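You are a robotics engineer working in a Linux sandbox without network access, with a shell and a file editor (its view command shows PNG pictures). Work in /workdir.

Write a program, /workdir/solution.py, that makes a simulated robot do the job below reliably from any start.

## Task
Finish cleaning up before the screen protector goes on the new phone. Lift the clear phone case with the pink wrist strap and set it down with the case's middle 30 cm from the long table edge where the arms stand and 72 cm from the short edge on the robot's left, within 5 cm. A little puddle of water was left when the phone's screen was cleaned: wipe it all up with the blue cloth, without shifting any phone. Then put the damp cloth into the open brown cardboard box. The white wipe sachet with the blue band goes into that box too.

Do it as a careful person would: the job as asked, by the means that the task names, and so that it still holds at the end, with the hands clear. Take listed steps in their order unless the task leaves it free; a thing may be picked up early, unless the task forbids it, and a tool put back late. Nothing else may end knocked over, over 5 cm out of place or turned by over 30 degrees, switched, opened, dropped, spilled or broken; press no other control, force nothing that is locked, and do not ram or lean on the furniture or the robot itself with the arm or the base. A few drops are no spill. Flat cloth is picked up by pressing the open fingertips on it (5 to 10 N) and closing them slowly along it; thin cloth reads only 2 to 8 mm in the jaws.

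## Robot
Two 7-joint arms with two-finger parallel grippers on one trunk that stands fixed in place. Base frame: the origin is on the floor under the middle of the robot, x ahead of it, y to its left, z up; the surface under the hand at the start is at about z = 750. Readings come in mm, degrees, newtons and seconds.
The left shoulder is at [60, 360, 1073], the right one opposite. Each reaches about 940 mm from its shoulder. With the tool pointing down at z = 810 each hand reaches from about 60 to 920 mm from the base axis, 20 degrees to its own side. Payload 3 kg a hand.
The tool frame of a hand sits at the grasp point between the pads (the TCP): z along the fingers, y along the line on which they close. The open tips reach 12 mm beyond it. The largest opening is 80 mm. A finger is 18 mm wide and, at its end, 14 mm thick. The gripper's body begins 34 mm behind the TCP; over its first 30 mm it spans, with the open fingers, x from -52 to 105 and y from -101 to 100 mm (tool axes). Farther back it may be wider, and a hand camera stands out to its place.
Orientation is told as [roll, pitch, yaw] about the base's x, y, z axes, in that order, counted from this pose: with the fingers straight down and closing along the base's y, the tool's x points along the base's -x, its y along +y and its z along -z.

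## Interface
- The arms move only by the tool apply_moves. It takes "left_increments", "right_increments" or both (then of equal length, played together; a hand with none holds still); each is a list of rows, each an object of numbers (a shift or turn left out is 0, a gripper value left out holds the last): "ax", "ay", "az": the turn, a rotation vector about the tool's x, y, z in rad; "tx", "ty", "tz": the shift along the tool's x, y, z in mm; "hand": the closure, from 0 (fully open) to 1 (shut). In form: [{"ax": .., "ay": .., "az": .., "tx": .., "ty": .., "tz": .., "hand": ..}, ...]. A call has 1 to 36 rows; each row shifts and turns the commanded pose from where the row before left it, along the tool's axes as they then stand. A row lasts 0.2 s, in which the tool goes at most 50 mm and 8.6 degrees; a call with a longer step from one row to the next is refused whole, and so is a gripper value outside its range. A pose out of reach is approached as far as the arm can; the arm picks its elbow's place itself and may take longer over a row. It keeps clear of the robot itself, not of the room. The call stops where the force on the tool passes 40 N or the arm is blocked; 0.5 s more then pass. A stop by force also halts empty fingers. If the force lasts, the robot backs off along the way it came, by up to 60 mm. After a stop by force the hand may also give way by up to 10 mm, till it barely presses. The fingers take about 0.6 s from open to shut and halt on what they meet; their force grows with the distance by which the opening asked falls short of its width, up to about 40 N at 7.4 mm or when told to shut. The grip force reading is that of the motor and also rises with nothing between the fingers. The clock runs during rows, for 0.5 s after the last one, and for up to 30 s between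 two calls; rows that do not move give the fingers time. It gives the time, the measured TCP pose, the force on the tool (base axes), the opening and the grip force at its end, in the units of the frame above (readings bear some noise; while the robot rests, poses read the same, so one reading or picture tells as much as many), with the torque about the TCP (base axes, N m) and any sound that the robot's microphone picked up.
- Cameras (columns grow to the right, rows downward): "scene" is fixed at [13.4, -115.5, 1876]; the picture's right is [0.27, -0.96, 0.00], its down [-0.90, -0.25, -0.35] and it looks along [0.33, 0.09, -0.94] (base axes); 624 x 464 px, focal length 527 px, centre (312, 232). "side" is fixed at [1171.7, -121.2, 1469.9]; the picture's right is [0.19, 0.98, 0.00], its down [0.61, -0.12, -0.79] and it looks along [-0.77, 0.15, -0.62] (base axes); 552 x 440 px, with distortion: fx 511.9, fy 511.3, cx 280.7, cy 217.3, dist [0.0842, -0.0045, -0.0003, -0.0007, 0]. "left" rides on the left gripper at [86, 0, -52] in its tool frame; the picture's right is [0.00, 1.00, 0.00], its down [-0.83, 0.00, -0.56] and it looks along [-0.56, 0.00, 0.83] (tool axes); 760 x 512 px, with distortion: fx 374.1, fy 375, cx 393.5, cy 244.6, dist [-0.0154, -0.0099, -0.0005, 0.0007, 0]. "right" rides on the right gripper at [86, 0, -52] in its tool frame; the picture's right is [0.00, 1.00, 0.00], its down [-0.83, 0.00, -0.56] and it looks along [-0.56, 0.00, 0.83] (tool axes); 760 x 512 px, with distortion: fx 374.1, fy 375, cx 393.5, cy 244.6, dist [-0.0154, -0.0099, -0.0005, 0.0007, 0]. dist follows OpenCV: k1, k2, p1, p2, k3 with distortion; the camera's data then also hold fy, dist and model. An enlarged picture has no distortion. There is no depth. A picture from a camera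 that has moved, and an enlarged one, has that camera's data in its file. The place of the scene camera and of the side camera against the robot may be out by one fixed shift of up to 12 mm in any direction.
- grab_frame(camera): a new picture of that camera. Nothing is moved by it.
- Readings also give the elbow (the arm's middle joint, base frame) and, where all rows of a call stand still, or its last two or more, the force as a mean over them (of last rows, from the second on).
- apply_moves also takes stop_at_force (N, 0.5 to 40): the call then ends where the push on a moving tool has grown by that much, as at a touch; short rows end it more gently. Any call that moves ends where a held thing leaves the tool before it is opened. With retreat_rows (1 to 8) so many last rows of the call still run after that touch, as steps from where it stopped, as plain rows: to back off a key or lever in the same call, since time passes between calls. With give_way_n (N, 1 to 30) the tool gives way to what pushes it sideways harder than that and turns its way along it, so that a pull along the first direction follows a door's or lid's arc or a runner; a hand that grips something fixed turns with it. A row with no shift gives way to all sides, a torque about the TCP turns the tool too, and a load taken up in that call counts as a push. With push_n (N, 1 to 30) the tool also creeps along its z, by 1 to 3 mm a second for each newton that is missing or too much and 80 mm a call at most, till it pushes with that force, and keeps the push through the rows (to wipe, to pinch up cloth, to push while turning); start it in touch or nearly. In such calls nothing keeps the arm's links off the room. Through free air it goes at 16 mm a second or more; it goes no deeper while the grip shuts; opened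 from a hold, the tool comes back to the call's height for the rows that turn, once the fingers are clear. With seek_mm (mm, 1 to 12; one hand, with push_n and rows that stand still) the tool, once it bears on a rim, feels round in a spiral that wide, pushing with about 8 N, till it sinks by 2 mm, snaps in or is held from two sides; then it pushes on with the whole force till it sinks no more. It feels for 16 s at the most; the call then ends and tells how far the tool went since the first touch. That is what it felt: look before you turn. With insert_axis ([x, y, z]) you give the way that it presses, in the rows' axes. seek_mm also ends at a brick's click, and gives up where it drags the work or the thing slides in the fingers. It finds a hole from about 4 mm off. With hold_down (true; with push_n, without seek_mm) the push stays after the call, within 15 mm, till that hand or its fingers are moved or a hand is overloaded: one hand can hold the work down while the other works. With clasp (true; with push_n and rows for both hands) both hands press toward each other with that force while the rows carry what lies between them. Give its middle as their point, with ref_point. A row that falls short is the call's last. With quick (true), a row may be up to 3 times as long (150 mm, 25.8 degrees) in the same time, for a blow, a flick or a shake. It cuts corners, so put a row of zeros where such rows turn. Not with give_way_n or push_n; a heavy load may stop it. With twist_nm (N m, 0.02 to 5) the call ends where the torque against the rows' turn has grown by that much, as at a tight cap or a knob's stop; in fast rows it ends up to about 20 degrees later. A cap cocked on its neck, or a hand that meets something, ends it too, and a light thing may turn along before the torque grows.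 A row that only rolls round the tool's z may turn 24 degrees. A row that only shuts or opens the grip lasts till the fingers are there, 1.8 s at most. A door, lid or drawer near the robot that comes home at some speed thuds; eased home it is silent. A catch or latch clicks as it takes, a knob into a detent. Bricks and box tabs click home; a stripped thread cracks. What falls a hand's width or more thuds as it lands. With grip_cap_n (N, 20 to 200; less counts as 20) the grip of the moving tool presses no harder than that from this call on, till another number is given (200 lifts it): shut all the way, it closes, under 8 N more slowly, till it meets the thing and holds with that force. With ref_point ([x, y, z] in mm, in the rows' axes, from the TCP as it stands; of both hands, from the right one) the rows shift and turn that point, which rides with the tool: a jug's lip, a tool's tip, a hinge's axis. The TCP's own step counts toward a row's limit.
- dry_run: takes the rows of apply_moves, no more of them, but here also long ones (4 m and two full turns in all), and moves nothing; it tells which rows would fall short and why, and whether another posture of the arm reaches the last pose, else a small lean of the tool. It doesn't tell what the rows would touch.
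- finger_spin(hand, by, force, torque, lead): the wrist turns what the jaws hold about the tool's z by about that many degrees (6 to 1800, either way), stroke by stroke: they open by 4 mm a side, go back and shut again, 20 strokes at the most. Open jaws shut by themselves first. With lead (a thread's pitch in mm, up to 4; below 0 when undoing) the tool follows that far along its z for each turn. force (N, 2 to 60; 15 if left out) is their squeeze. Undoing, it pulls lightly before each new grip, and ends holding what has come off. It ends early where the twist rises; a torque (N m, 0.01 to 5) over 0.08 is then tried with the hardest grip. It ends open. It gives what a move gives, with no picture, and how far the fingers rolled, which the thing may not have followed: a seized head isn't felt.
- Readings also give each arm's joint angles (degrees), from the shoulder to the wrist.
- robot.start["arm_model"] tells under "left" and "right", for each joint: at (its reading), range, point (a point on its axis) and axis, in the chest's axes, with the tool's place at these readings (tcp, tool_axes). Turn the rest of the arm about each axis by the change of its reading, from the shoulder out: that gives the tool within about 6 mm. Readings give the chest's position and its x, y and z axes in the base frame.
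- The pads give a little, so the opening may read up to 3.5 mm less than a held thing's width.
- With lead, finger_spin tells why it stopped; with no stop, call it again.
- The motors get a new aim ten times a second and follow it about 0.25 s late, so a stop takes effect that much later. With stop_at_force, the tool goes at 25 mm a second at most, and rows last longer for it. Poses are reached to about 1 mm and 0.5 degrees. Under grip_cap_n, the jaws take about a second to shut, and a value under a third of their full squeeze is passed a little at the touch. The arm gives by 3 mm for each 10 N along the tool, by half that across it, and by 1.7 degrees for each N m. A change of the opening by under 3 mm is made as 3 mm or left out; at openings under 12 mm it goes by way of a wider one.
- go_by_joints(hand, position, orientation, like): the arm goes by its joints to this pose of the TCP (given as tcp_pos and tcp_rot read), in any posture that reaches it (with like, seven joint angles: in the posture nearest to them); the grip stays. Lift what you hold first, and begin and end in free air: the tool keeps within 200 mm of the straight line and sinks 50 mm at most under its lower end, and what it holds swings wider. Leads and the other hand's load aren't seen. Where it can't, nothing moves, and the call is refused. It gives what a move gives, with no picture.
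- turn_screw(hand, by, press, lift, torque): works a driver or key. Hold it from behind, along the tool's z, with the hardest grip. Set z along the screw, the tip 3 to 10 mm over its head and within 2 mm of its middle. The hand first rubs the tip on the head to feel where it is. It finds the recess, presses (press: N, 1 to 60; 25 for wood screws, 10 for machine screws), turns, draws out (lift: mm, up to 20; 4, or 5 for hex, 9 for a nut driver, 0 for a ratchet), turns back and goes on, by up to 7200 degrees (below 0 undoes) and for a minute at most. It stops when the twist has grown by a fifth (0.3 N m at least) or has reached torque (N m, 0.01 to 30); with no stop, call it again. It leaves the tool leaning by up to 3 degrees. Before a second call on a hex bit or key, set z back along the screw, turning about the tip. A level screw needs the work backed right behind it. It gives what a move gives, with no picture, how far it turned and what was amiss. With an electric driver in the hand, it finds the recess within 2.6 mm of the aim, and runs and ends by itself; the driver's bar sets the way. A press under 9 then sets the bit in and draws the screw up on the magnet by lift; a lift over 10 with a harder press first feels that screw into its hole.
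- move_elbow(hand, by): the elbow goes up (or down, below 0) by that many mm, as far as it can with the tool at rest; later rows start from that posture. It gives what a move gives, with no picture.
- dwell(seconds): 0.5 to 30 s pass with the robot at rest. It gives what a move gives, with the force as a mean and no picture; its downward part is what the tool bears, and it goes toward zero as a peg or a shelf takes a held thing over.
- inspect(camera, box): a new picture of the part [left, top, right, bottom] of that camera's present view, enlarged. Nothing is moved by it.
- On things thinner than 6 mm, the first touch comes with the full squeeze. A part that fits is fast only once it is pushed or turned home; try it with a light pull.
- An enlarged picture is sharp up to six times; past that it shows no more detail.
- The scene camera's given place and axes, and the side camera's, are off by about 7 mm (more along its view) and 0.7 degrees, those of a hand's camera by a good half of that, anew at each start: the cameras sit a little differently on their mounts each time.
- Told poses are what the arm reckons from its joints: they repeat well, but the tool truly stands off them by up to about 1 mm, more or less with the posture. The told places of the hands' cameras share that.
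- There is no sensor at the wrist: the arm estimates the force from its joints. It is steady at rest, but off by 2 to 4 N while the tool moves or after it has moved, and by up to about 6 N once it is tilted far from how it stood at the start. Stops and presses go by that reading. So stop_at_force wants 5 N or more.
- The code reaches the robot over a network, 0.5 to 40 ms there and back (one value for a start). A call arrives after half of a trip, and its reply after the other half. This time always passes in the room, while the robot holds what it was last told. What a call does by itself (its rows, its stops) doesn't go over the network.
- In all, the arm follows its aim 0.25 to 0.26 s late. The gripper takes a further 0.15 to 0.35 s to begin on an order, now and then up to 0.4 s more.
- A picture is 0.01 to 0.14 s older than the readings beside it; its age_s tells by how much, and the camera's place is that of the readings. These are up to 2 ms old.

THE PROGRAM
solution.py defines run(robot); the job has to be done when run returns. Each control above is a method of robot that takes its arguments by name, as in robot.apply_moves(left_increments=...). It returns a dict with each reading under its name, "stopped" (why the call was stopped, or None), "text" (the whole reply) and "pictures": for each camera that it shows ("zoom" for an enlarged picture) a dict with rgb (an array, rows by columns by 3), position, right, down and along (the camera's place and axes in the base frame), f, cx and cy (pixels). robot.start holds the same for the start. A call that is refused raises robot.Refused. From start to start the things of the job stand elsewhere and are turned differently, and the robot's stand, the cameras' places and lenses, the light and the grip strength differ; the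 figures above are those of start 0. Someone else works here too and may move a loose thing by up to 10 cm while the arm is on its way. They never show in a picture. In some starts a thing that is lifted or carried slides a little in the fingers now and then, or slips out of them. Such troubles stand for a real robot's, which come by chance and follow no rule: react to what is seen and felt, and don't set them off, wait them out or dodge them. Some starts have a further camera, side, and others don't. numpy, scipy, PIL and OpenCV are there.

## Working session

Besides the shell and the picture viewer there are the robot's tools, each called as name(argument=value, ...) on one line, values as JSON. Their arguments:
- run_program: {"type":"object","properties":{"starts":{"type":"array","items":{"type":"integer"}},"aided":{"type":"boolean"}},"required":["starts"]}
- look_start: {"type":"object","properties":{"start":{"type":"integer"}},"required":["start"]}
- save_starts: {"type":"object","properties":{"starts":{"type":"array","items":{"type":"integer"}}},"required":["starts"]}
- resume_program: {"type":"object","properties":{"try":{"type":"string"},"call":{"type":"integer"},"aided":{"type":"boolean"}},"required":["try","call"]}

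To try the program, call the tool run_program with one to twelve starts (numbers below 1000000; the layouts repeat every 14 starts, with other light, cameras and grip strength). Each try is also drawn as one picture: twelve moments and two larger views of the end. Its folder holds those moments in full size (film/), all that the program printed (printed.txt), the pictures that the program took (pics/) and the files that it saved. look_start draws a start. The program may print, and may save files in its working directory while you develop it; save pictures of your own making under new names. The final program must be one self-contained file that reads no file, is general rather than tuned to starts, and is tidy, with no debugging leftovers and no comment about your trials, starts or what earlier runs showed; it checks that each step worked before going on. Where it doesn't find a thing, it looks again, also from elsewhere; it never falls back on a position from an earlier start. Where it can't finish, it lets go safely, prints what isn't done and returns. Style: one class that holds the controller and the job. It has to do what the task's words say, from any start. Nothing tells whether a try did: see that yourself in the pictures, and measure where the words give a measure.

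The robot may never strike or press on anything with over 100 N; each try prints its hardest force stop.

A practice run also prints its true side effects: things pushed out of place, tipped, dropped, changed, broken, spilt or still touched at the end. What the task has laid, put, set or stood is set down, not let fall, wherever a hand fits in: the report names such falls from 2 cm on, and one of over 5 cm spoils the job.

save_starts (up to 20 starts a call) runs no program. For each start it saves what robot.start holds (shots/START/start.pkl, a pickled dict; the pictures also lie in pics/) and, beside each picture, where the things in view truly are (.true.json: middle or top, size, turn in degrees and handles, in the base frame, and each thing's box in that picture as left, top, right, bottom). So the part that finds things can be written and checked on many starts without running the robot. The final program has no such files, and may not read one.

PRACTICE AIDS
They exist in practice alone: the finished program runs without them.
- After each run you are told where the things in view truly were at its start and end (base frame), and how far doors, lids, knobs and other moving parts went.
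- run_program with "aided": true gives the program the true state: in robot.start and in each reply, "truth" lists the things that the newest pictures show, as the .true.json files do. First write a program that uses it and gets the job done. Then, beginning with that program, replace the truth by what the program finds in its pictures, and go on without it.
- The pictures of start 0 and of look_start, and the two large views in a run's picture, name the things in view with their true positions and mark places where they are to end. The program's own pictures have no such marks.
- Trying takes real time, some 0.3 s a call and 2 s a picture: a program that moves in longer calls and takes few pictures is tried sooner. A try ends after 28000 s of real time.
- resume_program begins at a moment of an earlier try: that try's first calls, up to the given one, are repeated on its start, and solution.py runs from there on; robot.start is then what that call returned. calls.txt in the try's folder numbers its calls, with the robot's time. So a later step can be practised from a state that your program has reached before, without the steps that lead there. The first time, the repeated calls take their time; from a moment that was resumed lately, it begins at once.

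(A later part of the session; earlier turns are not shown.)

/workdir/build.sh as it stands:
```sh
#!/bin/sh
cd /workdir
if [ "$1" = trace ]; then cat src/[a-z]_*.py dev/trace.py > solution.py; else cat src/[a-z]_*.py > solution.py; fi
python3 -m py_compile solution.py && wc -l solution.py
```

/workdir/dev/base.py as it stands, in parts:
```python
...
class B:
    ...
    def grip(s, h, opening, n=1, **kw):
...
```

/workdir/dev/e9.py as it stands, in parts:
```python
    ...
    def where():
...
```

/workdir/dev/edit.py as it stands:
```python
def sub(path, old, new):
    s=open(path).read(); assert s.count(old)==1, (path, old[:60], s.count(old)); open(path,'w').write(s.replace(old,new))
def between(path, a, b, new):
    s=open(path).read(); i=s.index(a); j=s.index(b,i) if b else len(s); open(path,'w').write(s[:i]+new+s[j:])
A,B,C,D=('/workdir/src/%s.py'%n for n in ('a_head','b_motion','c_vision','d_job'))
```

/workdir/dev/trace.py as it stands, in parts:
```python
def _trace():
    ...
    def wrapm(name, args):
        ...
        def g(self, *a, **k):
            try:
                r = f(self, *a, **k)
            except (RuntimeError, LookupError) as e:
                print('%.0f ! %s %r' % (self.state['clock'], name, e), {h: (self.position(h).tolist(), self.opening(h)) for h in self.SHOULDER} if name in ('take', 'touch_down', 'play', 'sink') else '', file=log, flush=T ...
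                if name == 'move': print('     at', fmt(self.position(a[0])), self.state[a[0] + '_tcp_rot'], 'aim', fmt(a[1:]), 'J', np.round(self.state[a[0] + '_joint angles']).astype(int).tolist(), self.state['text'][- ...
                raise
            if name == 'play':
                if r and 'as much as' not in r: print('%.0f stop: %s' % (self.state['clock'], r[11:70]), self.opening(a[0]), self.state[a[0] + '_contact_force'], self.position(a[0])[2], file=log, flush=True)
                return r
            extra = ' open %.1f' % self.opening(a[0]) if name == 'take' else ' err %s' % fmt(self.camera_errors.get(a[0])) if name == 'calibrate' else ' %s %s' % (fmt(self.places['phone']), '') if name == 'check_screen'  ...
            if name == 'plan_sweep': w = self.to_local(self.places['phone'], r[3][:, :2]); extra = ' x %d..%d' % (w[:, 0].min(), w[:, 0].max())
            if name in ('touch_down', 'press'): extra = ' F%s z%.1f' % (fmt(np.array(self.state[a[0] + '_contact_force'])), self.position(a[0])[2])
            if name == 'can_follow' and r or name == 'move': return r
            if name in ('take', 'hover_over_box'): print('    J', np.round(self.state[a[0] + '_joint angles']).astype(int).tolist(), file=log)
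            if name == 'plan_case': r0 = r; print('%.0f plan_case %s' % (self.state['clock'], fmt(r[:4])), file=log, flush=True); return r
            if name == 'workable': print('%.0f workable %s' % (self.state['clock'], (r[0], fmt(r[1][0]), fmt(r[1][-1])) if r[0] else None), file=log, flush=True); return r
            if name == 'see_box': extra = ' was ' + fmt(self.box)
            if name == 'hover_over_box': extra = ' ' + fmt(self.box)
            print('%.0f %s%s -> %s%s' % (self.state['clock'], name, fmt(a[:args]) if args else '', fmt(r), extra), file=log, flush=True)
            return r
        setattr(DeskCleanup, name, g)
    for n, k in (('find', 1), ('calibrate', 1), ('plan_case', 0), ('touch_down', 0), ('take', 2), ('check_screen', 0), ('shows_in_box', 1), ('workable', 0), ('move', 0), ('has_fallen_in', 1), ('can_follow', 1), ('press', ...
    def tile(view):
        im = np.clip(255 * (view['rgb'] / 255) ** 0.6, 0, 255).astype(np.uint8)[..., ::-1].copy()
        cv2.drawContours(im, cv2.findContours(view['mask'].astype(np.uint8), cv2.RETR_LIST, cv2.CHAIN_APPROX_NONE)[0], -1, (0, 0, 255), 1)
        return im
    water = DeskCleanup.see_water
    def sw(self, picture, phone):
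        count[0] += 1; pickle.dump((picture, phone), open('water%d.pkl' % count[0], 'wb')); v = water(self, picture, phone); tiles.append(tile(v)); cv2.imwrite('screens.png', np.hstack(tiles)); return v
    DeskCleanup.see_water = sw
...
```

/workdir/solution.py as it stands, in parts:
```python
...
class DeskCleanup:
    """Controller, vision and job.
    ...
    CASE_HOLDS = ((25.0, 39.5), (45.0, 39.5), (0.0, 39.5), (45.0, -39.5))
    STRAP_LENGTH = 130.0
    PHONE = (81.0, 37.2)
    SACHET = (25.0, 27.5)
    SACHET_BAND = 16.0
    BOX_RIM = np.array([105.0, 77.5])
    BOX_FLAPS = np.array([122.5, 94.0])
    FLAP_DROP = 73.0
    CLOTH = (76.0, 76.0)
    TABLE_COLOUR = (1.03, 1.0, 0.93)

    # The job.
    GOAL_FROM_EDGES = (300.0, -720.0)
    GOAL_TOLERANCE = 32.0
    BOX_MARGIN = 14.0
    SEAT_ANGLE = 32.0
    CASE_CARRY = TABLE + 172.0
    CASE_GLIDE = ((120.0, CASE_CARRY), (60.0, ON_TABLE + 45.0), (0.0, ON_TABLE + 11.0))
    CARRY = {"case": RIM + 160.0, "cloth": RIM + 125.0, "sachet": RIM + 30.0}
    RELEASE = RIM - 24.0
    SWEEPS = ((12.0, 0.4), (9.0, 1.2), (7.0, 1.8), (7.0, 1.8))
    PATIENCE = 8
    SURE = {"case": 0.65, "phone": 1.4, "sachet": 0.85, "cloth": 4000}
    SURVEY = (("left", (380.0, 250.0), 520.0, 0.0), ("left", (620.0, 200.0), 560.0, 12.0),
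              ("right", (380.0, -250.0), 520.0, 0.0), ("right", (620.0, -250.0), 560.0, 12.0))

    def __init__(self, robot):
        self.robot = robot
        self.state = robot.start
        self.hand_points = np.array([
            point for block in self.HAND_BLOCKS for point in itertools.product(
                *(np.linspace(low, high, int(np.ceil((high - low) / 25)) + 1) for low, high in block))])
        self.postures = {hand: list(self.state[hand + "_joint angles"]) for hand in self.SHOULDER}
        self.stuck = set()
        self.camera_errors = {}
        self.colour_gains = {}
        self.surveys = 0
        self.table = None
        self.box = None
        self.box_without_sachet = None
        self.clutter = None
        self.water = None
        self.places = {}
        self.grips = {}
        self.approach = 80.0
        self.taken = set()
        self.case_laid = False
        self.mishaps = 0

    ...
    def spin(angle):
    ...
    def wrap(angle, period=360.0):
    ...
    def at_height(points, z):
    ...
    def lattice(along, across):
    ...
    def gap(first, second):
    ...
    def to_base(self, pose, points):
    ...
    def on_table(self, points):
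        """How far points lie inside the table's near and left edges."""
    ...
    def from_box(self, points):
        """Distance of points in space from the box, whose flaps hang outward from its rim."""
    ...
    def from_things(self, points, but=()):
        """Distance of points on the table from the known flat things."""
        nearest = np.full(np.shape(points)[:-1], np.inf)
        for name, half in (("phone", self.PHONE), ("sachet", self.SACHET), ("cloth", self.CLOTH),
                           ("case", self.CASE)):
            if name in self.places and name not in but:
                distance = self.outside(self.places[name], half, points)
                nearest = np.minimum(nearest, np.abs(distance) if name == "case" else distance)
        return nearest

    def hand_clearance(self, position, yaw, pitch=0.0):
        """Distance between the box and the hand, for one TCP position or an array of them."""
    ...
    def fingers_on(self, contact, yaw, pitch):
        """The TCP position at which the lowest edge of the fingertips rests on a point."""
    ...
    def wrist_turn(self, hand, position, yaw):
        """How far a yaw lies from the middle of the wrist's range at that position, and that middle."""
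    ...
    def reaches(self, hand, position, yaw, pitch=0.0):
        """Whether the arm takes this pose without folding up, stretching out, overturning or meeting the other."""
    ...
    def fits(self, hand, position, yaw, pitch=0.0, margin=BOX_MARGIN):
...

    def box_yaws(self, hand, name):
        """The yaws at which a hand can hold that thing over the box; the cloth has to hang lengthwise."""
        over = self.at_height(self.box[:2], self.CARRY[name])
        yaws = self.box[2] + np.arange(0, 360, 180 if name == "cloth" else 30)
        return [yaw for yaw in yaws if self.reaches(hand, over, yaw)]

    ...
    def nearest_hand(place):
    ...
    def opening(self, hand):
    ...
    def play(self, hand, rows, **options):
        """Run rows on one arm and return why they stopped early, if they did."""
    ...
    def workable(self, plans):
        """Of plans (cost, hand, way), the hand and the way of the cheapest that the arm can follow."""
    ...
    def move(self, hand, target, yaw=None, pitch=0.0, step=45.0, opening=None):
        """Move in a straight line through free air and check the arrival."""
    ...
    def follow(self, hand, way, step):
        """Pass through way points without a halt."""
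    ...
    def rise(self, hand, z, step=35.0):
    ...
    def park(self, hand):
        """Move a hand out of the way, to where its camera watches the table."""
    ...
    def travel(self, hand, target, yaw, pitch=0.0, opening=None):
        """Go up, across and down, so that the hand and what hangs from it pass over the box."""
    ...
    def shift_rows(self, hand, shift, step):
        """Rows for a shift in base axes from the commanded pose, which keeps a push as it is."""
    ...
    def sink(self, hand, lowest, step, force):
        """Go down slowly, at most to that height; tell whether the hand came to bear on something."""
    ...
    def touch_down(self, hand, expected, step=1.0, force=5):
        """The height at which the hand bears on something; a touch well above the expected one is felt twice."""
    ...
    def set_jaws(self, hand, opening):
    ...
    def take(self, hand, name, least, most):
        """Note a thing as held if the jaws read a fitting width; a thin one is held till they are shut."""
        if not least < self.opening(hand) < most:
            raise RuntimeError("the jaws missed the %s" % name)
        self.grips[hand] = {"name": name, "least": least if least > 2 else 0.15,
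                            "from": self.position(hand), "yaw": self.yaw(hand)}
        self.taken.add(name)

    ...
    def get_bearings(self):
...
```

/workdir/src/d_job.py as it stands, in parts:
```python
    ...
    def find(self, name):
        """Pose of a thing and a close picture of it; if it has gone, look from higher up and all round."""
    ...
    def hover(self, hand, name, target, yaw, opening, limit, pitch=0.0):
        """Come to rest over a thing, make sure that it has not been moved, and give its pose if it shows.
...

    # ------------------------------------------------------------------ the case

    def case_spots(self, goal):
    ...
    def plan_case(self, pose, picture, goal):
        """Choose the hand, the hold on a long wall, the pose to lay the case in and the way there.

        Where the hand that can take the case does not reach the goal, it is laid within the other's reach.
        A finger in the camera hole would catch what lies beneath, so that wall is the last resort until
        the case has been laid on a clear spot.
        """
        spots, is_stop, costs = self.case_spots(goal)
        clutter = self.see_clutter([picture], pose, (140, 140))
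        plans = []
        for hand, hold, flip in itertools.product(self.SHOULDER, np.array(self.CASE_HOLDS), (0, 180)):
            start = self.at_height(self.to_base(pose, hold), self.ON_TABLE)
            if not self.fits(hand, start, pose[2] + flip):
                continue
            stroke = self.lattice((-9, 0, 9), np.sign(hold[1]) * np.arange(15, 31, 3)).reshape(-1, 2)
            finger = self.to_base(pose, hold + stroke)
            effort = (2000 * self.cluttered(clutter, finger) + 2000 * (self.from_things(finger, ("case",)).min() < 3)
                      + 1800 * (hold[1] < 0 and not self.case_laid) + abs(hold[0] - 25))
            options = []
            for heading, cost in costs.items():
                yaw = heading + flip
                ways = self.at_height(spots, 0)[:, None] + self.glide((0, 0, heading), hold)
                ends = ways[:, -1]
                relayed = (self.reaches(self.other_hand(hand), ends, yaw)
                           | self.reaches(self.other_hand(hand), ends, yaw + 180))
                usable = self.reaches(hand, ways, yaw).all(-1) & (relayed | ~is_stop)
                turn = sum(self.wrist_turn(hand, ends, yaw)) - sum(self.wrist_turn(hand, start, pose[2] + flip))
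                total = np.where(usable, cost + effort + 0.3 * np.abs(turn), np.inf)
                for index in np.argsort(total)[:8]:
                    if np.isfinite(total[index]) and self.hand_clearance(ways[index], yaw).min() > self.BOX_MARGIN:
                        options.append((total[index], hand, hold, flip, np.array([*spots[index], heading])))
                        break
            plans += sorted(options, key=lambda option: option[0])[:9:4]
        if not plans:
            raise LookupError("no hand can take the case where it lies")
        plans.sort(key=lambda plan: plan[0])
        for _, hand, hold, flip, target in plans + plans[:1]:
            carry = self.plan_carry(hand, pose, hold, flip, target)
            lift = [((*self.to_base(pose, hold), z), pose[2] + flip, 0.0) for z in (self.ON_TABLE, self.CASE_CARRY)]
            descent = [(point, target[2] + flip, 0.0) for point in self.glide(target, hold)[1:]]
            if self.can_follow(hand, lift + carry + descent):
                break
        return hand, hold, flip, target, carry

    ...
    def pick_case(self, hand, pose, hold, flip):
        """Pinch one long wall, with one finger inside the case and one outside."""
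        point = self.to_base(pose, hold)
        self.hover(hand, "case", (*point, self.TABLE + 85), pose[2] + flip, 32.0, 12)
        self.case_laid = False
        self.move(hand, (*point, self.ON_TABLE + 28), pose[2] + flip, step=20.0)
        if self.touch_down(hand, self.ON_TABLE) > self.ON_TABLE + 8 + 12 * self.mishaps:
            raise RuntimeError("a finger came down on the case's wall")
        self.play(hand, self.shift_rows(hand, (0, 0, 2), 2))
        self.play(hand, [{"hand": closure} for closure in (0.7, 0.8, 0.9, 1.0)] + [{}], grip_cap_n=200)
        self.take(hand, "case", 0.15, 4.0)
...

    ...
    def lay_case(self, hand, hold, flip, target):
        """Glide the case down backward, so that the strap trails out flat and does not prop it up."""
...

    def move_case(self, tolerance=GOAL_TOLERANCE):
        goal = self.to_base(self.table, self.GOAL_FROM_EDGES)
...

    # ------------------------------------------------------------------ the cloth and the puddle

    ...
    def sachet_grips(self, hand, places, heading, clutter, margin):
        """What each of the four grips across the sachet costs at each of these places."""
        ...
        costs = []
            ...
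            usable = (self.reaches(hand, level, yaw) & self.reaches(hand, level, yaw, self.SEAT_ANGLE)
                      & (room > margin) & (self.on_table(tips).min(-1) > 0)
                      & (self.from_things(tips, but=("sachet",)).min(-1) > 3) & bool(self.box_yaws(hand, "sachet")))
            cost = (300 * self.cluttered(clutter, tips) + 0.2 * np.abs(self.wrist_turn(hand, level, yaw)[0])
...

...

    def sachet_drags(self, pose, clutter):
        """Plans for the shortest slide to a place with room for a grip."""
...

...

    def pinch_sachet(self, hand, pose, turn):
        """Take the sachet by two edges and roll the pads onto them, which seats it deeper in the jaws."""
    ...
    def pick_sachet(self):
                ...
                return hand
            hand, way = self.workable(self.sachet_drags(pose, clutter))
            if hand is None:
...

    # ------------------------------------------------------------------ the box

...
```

View /workdir/runs/048_start520/film.png

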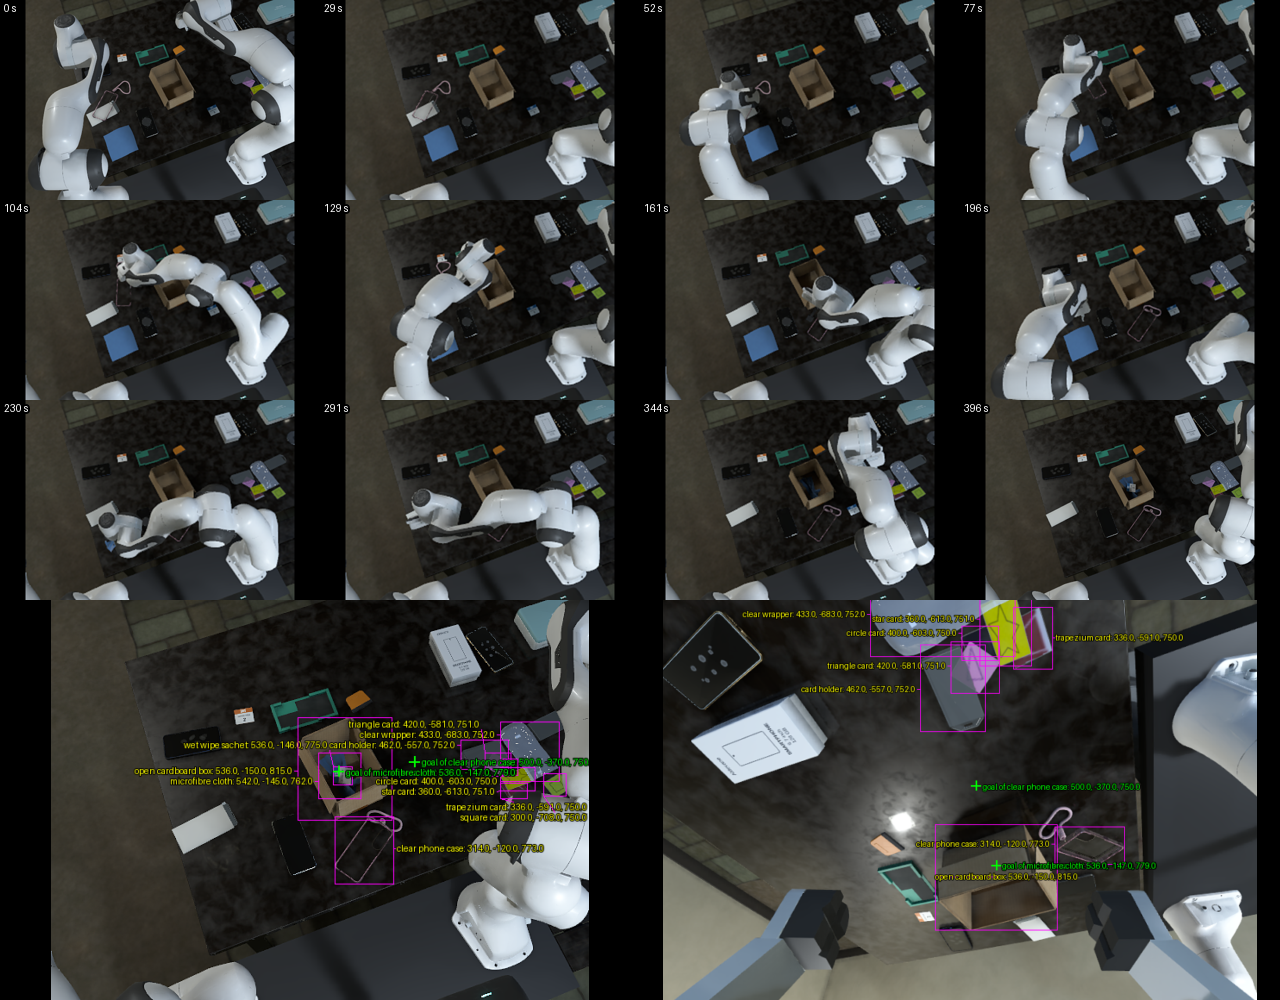

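```bash
cd /workdir && grep -n "stop:" runs/048_start*/trace.txt | cut -c1-220; grep -v "see_box\|^    J" runs/048_start520/trace.txt | sed -n 33,70p | cut -c1-170; ls runs/048_start520/pics/*.png | xargs -n1 basename | sed -n 12,24p | tr '\n' ' '; ls runs/048_start525/pics/*.png | xargs -n1 basename | sed -n 28,44p | tr '\n' ' '; ls runs/048_start513/pics/*.png | xargs -n1 basename | sed -n 12,22p | tr '\n' ' '; grep -c "case slipped" runs/0[34]*/printed.txt | grep -v ":0" | sed 's/runs.//; s/.printed.txt//' | tr '\n' ' '
```

```text
runs/048_start520/trace.txt:52:326 stop: row 17 (right hand): the force on the tool passed its limit 64.0 [-3.1, -0.4, 0.6] 762.3
227 take(right,cloth) -> None open 2.4
236 check_screen -> 2520mm2 [396.6, 49.4, -0.0] 
236 plan_sweep -> (-26.2,150.0,0.0,n=15) x -63..48
252 touch_down -> 773.3 F[-3.1, 0.2, 1.2] z773.3
292 check_screen -> 0mm2 [397.6, 49.4, -0.0] 
300 hover_over_box -> None [537.0, -149.0, 5.0]
308 cloth_clings -> False
310 shows_in_box(cloth) -> True
312 find(sachet) -> ([336.0, -317.4, 3.0],pic)
312 workable ('right', '((336.0,-317.4,762.0),273.0,0.0)', '((336.0,-317.4,910.0),273.0,0.0)')
320 hover(right,sachet) -> [338.0, -319.4, 3.0]
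326 stop: row 17 (right hand): the force on the tool passed its limit 64.0 [-3.1, -0.4, 0.6] 762.3
327 touch_down -> 762.2 F[-3.0, -0.7, 0.4] z762.2
329 take(right,sachet) -> None open 48.9
332 ! play RuntimeError('the sachet slipped out of the fingers') {'left': ([408.2, 629.5, 1170.4], 79.9), 'right': ([337.9, -326.8, 781.6], 43.2)}
332 ! move RuntimeError('the sachet slipped out of the fingers') 
     at [337.9, -326.8, 781.6] [-0.2, 31.8, -86.9] aim ((338.0,-326.5,783.2)) J [-99, -42, 106, 163, 94, 71, 10] 
342 shows_in_box(sachet) -> False
344 has_fallen_in(sachet) -> False
346 find(sachet) -> ([338.9, -318.8, 3.0],pic)
346 workable ('right', '((338.9,-318.8,762.0),273.0,0.0)', '((338.9,-318.8,910.0),273.0,0.0)')
351 hover(right,sachet) -> [339.9, -321.8, 3.0]
357 touch_down -> 762.2 F[-2.5, 0.5, -1.8] z762.2
359 take(right,sachet) -> None open 48.9
367 hover_over_box -> None [536.0, -146.0, 5.0]
376 shows_in_box(sachet) -> True
378 find(case) -> ([317.2, -123.3, -56.6],pic)
378 ! plan_case LookupError('no hand can take the case where it lies') 
381 find(case) -> ([317.2, -124.3, -57.2],pic)
381 ! plan_case LookupError('no hand can take the case where it lies') 
026_left.png 048_left.png 056_right.png 071_left.png 079_right.png 094_right.png 097_right.png 099_right.png 104_left.png 105_zoom.png 107_left.png 114_right.png 134_right.png 136_right.png 143_left.png 160_right.png 163_right.png 165_right.png 171_left.png 186_right.png 188_right.png 190_right.png 197_left.png 211_right.png 213_right.png 215_right.png 222_left.png 236_right.png 238_right.png 240_right.png 026_left.png 074_right.png 077_right.png 081_right.png 100_right.png 105_right.png 116_right.png 121_right.png 145_right.png 150_left.png 151_zoom.png 040_start408:1 042_start415:2 042_start417:1 045_start432:2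 048_start513:1 048_start520:1 
```

```bash
cd /workdir && python3 dev/mont.py view/m1.png 3 0.6 runs/048_start520/pics/{056_right,071_left,099_right}.png runs/048_start513/pics/{077_right,100_right}.png $(ls runs/048_start525/pics/*.png | tail -9 | head -1)
```

```text
(no output)
```

View /workdir/view/m1.png

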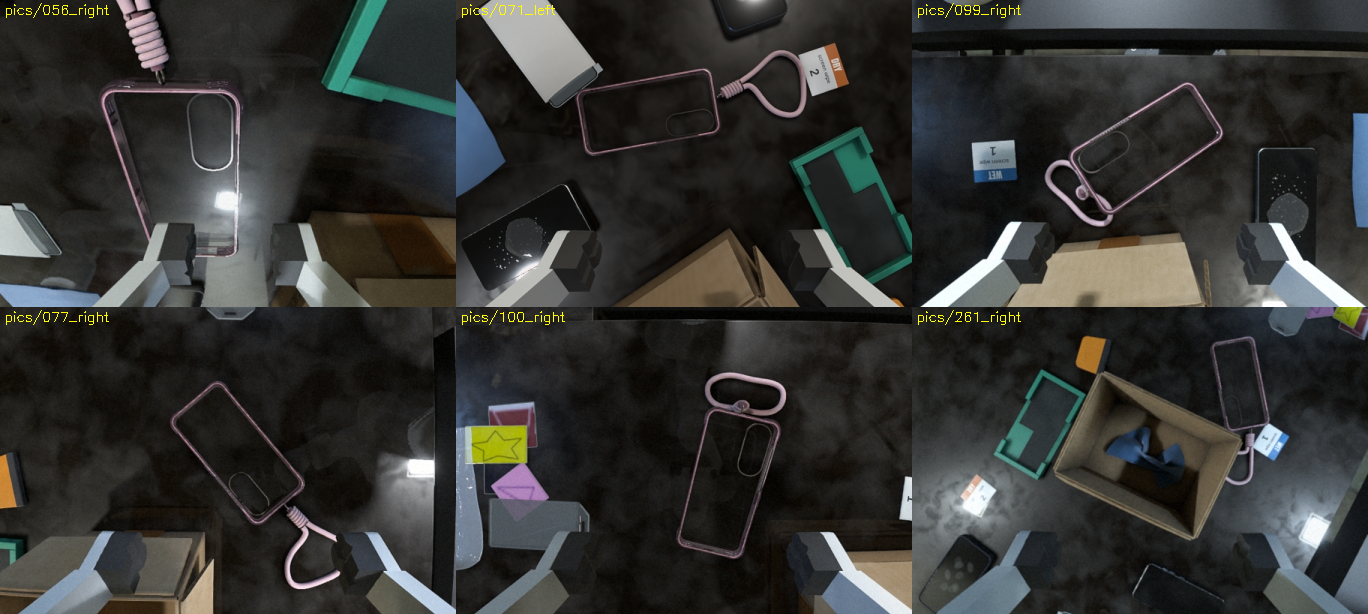

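```bash
cd /workdir && grep -h "Trouble" runs/0[34]*/printed.txt | sort | uniq -c | sort -rn | head -20; ls -d runs/0[34]* | wc -l; cp solution.py dev/solution_048.py; python3 - <<'E'
exec(open('dev/edit.py').read())
sub(A,'''    CLOTH = (76.0, 76.0)
''','''    CLOTH = (76.0, 76.0)
    FLAT_THINGS = {"phone": PHONE, "sachet": SACHET, "cloth": CLOTH, "case": CASE}
''')
sub(A,'''        for name, half in (("phone", self.PHONE), ("sachet", self.SACHET), ("cloth", self.CLOTH),
                           ("case", self.CASE)):
''','''        for name, half in self.FLAT_THINGS.items():
''')
sub(A,'''        self.taken = set()
''','''        self.taken = set()
        self.misses = []
''')
sub(A,'''    CASE_CARRY = TABLE + 172.0
''','''    CASE_GRIP = ON_TABLE + 4.5
    CASE_CARRY = TABLE + 172.0
''')
sub(A,'''    def box_yaws(self''','''    def times_missed(self, places, yaw):
        """How often the jaws have shut on nothing at these places, closing along about this line."""
        return sum((np.linalg.norm(places - miss[:2], axis=-1) < 18) & (abs(self.wrap(yaw - miss[2], 180)) < 30)
                   for miss in self.misses)

    def box_yaws(self''')
sub(B,'''        if not least < self.opening(hand) < most:
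''','''        if not least < self.opening(hand) < most:
            self.misses.append((*self.position(hand)[:2], self.yaw(hand)))
''')
# case
sub(D,'''        Where the hand that can take the case does not reach the goal, it is laid within the other's reach.
        A finger in the camera hole would catch what lies beneath, so that wall is the last resort until
        the case has been laid on a clear spot.
        """''','''        Where the hand that can take the case does not reach the goal, it is laid within the other's reach.
        The wall beside the camera hole is the second choice, since there a finger can pass the case's floor.
        """''')
sub(D,'''                      + 1800 * (hold[1] < 0 and not self.case_laid) + abs(hold[0] - 25))''',
'''                      + 400 * self.times_missed(start[:2], pose[2]) + 250 * (hold[1] < 0) + abs(hold[0] - 25))''')
sub(D,'''        if not plans:
            raise LookupError("no hand can take the case where it lies")
''','''        if not plans:
            return None
''')
between(D,'''        """Pinch one long wall, with one finger inside''','''        self.play(hand, [{"hand": closure} for closure in (0.7, 0.8''','''        """Pinch one long wall from inside and outside, with the fingertips clear of what lies under the case."""
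        point = self.to_base(pose, hold)
        self.hover(hand, "case", (*point, self.TABLE + 85), pose[2] + flip, 32.0, 12)
        self.case_laid = False
        self.move(hand, (*point, self.ON_TABLE + 28), pose[2] + flip, step=20.0)
        for _ in range(2):
            if not self.sink(hand, self.CASE_GRIP, 1.0, 5):
                break
            self.play(hand, self.shift_rows(hand, (0, 0, 2), 2))
        if self.position(hand)[2] > self.CASE_GRIP + 5.5 + 12 * self.mishaps:
            raise RuntimeError("a finger came down on the case's wall")
''')
between(D,'''    def move_case(self''','''    # ------------------------------------------------------------------ the cloth and''','''    def case_grips(self, places, heading):
        """For each of these places, 0 if some hold on a case lying there has ample room, or else infinity."""
        usable = [self.fits(hand, self.at_height(places + self.spin(heading) @ hold, self.ON_TABLE), heading + flip,
                            margin=self.BOX_MARGIN + 25)
                  for hand, hold, flip in itertools.product(self.SHOULDER, self.CASE_HOLDS, (0, 180))]
        return np.where(np.any(usable, axis=0), 0, np.inf)

    def move_case(self, tolerance=GOAL_TOLERANCE):
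        goal = self.to_base(self.table, self.GOAL_FROM_EDGES)
        for _ in range(6):
            pose, picture = self.find("case")
            if self.case_laid and self.gap(pose, goal) < tolerance:
                return
            plan = self.plan_case(pose, picture, goal)
            if plan is None:
                self.drag("case", lambda places: self.case_grips(places, pose[2]))
                continue
            hand, hold, flip, target, way = plan
            self.pick_case(hand, pose, hold, flip)
            self.follow(hand, way, 28.0)
            self.lay_case(hand, hold, flip, target)
        raise LookupError("the case cannot be brought to its place")

''')
# sachet
between(D,'''    def sachet_drags(self''','''    def pinch_sachet(self''','')
sub(D,'''                      & (room > margin) & (self.on_table(tips).min(-1) > 0)
''','''                      & (room > margin) & (self.on_table(tips).min(-1) > 0) & (self.times_missed(places, yaw) == 0)
''')
between(D,'''            hand, way = self.workable(self.sachet_drags(''','''    # ------------------------------------------------------------------ the box''','''            self.drag("sachet", lambda places: np.min(
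                [self.sachet_grips(hand, places, pose[2], clutter, self.BOX_MARGIN + 14) for hand in self.SHOULDER],
                axis=(0, 1)))
        raise LookupError("the sachet cannot be brought into the open")

''')
sub(D,'''    # ------------------------------------------------------------------ the case
''','''    # ------------------------------------------------------------------ sliding a thing into the open

    def drags(self, name, grip_costs):
        """Plans for the shortest slide to a place for which `grip_costs` tells of room for a grip."""
        pose, (length, width) = self.places[name], self.FLAT_THINGS[name]
        spine = self.to_base(pose, np.outer((-1, 0, 1), (max(length - width, 0), 0)))
        shifts = self.lattice(*[np.arange(-204, 205, 12.0)] * 2).reshape(-1, 2)
        way = spine[:, None, None] + shifts[:, None] * np.linspace(0, 1, 8)[:, None]
        room = np.min([self.from_box(self.at_height(way, self.TABLE)), self.on_table(way),
                       self.from_things(way, but=(name,))], axis=(0, 1)) - width
        costs = grip_costs(pose[:2] + shifts) + np.linalg.norm(shifts, axis=-1) + 5 * np.maximum(22 - room, 0).mean(-1)
        costs[(room.min(-1) < np.minimum(room[:, 0] - 2, 10)) | (np.linalg.norm(shifts, axis=-1) < 25)] = np.inf
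        if not np.isfinite(costs.min()):
            return
        shift = self.at_height(shifts[costs.argmin()], 0)
        for hand, yaw in itertools.product(self.SHOULDER, range(-180, 180, 10)):
            stances = []
            for pitch, lead in itertools.product((0, -8, -16, -22), (0, 9)):
                contact = self.at_height(pose[:2], self.TABLE + 3) + lead * shift / np.linalg.norm(shift)
                position = self.fingers_on(contact, yaw, pitch)
                ends = position + np.outer((0, 0.5, 1), shift)
                clearance = self.hand_clearance(ends, yaw, pitch).min()
                if clearance > -8 and self.reaches(hand, ends, yaw, pitch).all():
                    cost = (0.5 * lead - 0.2 * pitch - min(clearance, self.BOX_MARGIN)
                            + 4 * (hand != self.nearest_hand(pose))
                            + 0.02 * abs(self.wrist_turn(hand, position, yaw)[0]))
                    stances.append((cost, hand, [(ends[0], yaw, pitch), (ends[-1], yaw, pitch)]))
            yield from sorted(stances, key=lambda stance: stance[0])[:1]

    def drag(self, name, grip_costs):
        """Slide a thing along under the shut fingertips; the case may stand propped up on its strap."""
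        hand, way = self.workable(self.drags(name, grip_costs))
        if hand is None:
            raise LookupError("no hand can take the %s where it lies" % name)
        (position, yaw, pitch), shift = way[0], way[1][0] - way[0][0]
        above = position + (0, 0, 32 if name == "case" else 7)
        self.travel(hand, (*position[:2], self.OVER_BOX), yaw, pitch, 30.0)
        self.hover(hand, name, above + (0, 0, 18), yaw, 30.0, 15, pitch)
        self.move(hand, above, yaw, pitch, step=6.0, opening=0.0)
        self.touch_down(hand, position[2], 0.5)
        self.play(hand, self.shift_rows(hand, (0, 0, -4.5), 1.0) + self.shift_rows(hand, shift * 1.08, 5.0))
        self.play(hand, self.shift_rows(hand, (0, 0, 30), 10.0))
        self.places[name] = self.places[name] + shift

    # ------------------------------------------------------------------ the case
''')
E
awk 'length>120' src/*.py; sed -i "s/if name == 'plan_case': r0 = r; print('%.0f plan_case %s' % (self.state\['clock'\], fmt(r\[:4\]))/if name == 'plan_case': print('%.0f plan_case %s' % (self.state['clock'], r and fmt(r[:4]))/; s/('touch_down', 0), /('touch_down', 0), ('drag', 1), /; s/extra = ' open %.1f' % self.opening(a\[0\]) if/extra = ' open %.1f z %.1f' % (self.opening(a[0]), self.position(a[0])[2]) if/" dev/trace.py; ./build.sh trace; grep -n "dwell" runs/048_start520/calls.txt | head -5;  sed -n 66,76p runs/048_start520/calls.txt; sed -n '/def pick_sachet/,/^    # ---/p' src/d_job.py
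```

```text
     12 Trouble: the sachet slipped out of the fingers
      8 Trouble: the sachet has been moved
      8 Trouble: the phone's screen does not show
      8 Trouble: the case slipped out of the fingers
      5 Trouble: the jaws missed the sachet
      4 Trouble: no hand can take the case where it lies
      3 Trouble: the sachet is no longer under the hand
      2 Trouble: the right hand does not reach its aim
      2 Trouble: no hand can take the cloth where it lies
      2 Trouble: a finger came down on the case's wall
      1 Trouble: the left hand does not reach its aim
      1 Trouble: the jaws missed the case
      1 Trouble: the cloth has been moved
      1 Trouble: the cloth does not show inside the box
      1 Trouble: the box was not found
      1 Trouble: the box has been moved
83
1532 solution.py
34:34 73.5 s dwell
50:50 110.0 s dwell
70:70 162.8 s dwell
72:72 165.3 s dwell
132:132 305.3 s dwell
66 152.1 s apply_moves
67 153.4 s apply_moves
68 155.3 s apply_moves
69 161.3 s apply_moves
70 162.8 s dwell
71 164.1 s apply_moves
72 165.3 s dwell
73 166.7 s apply_moves
74 169.2 s apply_moves
75 169.2 s grab_frame
76 173.3 s apply_moves
    def pick_sachet(self):
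        for _ in range(3):
            pose, picture = self.find("sachet")
            clutter = self.see_clutter([picture], pose, (200, 200))
            hand, way = self.workable(self.sachet_pinches(pose, clutter))
            if hand:
                self.pinch_sachet(hand, pose, round(way[0][1] - pose[2]))
                return hand
            self.drag("sachet", lambda places: np.min(
                [self.sachet_grips(hand, places, pose[2], clutter, self.BOX_MARGIN + 14) for hand in self.SHOULDER],
                axis=(0, 1)))
        raise LookupError("the sachet cannot be brought into the open")

    # ------------------------------------------------------------------ the box
```

resume_program(try="048_start520", call=73)

```text
start 520: the program ran to its end; ended at 595 s after 202 calls; force stops 0; side effects: none; picture: runs/049_start520/film.png
truly, at the start (base frame, mm): clear phone case middle [572.0, 234.0, 758.0], turned -133.0 degrees; clear middle patch top [500.0, -370.0, 750.0], turned -90.0 degrees; wet wipe sachet middle [335.0, -318.0, 751.0], turned -86.0 degrees; open cardboard box middle [536.0, -150.0, 815.0], turned -175.0 degrees; microfibre cloth middle [344.0, 218.0, 751.0], its own corners [[262.0, 289.0, 751.0], [274.0, 141.0, 751.0], [421.0, 149.0, 751.0], [409.0, 296.0, 751.0]], 100% lying open; strap collar middle [647.0, 158.0, 756.0], turned to -0.8 degrees (shut -95.0, open 95.0); screen protector middle [536.0, 254.0, 751.0], turned -170.0 degrees; backing film middle [540.0, 255.0, 751.0], turned -170.0 degrees; paper sleeve middle [534.0, 269.0, 752.0]; wrist strap middle [643.0, 103.0, 754.0]; blue phone middle [800.0, 225.0, 755.0], turned -9.0 degrees; silicone phone case middle [800.0, 225.0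, 755.0], turned -9.0 degrees
truly, at the end (base frame, mm): clear phone case middle [508.0, -367.0, 756.0], turned 130.0 degrees; clear middle patch top [500.0, -370.0, 750.0], turned -90.0 degrees; wet wipe sachet middle [537.0, -145.0, 779.0], turned -15.0 degrees; open cardboard box middle [536.0, -150.0, 815.0], turned -175.0 degrees; microfibre cloth middle [539.0, -154.0, 766.0], its own corners [[616.0, -120.0, 757.0], [471.0, -121.0, 757.0], [502.0, -173.0, 756.0], [586.0, -182.0, 756.0]], 44% lying open; circle card middle [400.0, -603.0, 750.0], turned -90.0 degrees; clear wrapper middle [433.0, -683.0, 752.0]; triangle card middle [420.0, -581.0, 751.0], turned -54.0 degrees; star card middle [360.0, -613.0, 751.0], turned -90.0 degrees; card holder middle [462.0, -557.0, 752.0], turned -92.0 degrees; trapezium card middle [336.0, -591.0, 750.0], turned -85.0 degrees; wrist strap middle [390.0, -469.0, 754.0]
truly, parts that move: strap collar turns from -95 (shut) to 95 (open) degrees: -0.8 at the start, -8.1 to 95 on the way, -6.4 at the end; strap ring turns from -55 (shut) to 105 (open) degrees: 25.5 at the start, 10.9 to 76.2 on the way, 28.3 at the end; new phone power key slides from 0 (shut) to 1 (open) mm: -0 at the start, -0 to -0 on the way, -0 at the end; new phone volume down key slides from 0 (shut) to 1 (open) mm: -0 at the start, -0 to -0 on the way, -0 at the end; new phone volume up key slides from 0 (shut) to 1 (open) mm: -0 at the start, -0 to -0 on the way, -0 at the end
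Trouble: the case slipped out of the fingers
Trouble: a finger came down on the case's wall
All done.
table [202.0, 349.0, 0.0] clock 594.8
```

```bash
cd /workdir && grep -v "see_box\|^    J" runs/049_start520/trace.txt | head -16 | cut -c1-170; grep -n "dwell" runs/048_start525/calls.txt | head -6
```

```text
187 survey((case,phone,cloth,sachet)) -> None
206 calibrate(right) -> pic err [-2.5, 0.5]
206 find(case) -> ([315.6, -123.2, -56.6],pic)
206 plan_case None
206 workable ('right', '([315.6, -123.2, 765.0],40,0)', '([279.6, -123.2, 765.0],40,0)')
215 hover(right,case) -> None
228 touch_down -> 782.0 F[-1.7, 0.8, 0.4] z782.0
232 drag(case) -> None
236 find(case) -> ([298.6, -119.2, -62.2],pic)
236 can_follow(right) -> False
236 can_follow(right) -> False
236 can_follow(right) -> False
242 plan_case (left,[45.0, -39.5],180,[622.0, 89.0, 80.0])
249 hover(left,case) -> [298.6, -119.2, -62.4]
258 take(left,case) -> None open 0.3 z 766.1
280 touch_down -> 766.4 F[0.0, -0.6, -1.0] z766.4
37:37 81.3 s dwell
102:102 233.6 s dwell
123:123 272.8 s dwell
125:125 275.3 s dwell
147:147 316.7 s dwell
170:170 363.9 s dwell
```

```bash
cd /workdir && grep -v "see_box\|^    J" runs/049_start520/trace.txt | sed -n 17,40p | cut -c1-170; python3 dev/mont.py view/m1.png 3 0.6 $(ls runs/049_start520/pics/*_{left,right}.png | sort | sed -n 9,17p)
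```

```text
292 calibrate(left) -> pic err [-1.4, 4.9]
292 find(case) -> ([621.4, 88.8, 80.6],pic)
300 plan_case (right,[25.0, 39.5],0,[509.0, -378.0, -50.0])
306 hover(right,case) -> [622.4, 91.8, 80.6]
316 take(right,case) -> None open 1.4 z 766.3
334 ! play RuntimeError('the case slipped out of the fingers') {'left': ([408.0, 629.7, 1168.7], 79.9), 'right': ([634.5, -463.7, 922.8], 0.0)}
337 find(case) -> ([616.5, -482.7, -45.2],pic)
337 plan_case (right,[25.0, 39.5],180,[502.0, -371.0, -140.0])
347 hover(right,case) -> None
364 find(case) -> ([618.5, -481.7, -44.0],pic)
364 plan_case (right,[25.0, 39.5],180,[502.0, -371.0, -140.0])
372 hover(right,case) -> None
382 take(right,case) -> None open 1.4 z 787.6
398 touch_down -> 765.3 F[-0.4, -1.0, -1.8] z765.3
407 find(case) -> ([508.0, -367.0, -140.0],pic)
416 find(phone) -> ([398.4, 50.3, 0.5],pic)
416 plan_sweep -> (-25.9,330.5,0.0,n=15) x -63..46
416 plan_sweep -> (-26.0,150.5,0.0,n=15) x -63..46
421 find(cloth) -> ([342.3, 218.2, 3.6],pic)
426 workable ('right', '([342.3, 218.2, 762.0],93.6,0.0)', '([342.3, 218.2, 762.0],93.6,0.0)')
432 hover(right,cloth) -> [342.0, 215.3, 0.0]
439 touch_down -> 763.8 F[-0.3, 1.5, -0.4] z763.8
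447 press -> None F[-1.0, 0.2, 5.4] z763.4
463 take(right,cloth) -> None open 5.1 z 763.5
```

View /workdir/view/m1.png

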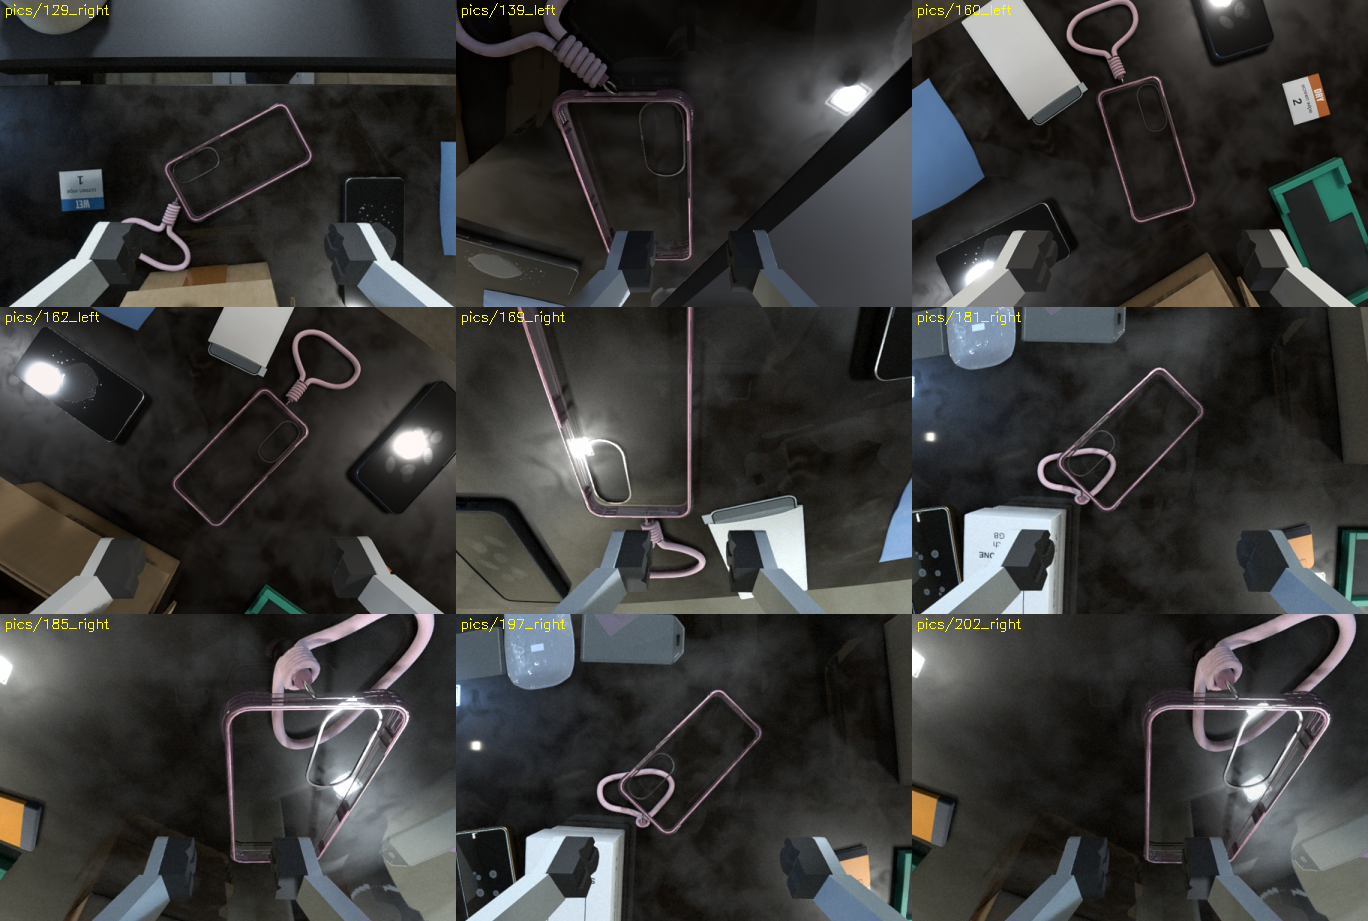

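```bash
cd /workdir && cat src/[a-z]_*.py > solution.py && cat >> solution.py <<'E'

def run(robot):
    c = DeskCleanup(robot)
    c.get_bearings(); c.move_case()
    pose, picture = c.find('case')
    for hold in ((35, -39.5), (45, -39.5), (50, -39.5), (55, -39.5), (60, -39.5), (45, 39.5), (25, 39.5), (0, 39.5)):
        point = c.to_base(pose, hold)
        ok = [(h, f) for h in ('right', 'left') for f in (0, 180) if c.fits(h, (*point, 762), pose[2] + f)]
        if not ok: print(hold, 'no'); continue
        hand, flip = ok[0]
        c.travel(hand, (*point, 790), pose[2] + flip, 0.0, 32.0)
        out = []
        for z in (768, 766.5, 765.3, 764.3):
            c.sink(hand, z, 1.0, 6)
            c.play(hand, [{"hand": closure} for closure in (0.7, 0.8, 0.9, 1.0)] + [{}], grip_cap_n=200)
            o = [c.opening(hand)]
            for _ in range(2): c.play(hand, [{}]); o.append(c.opening(hand))
            out.append((c.position(hand)[2].item(), o))
            c.set_jaws(hand, 32.0)
        c.rise(hand, 800, 10)
        print(hold, hand, out)
    c.park('right'); c.park('left')
E
```

```text
(no output)
```

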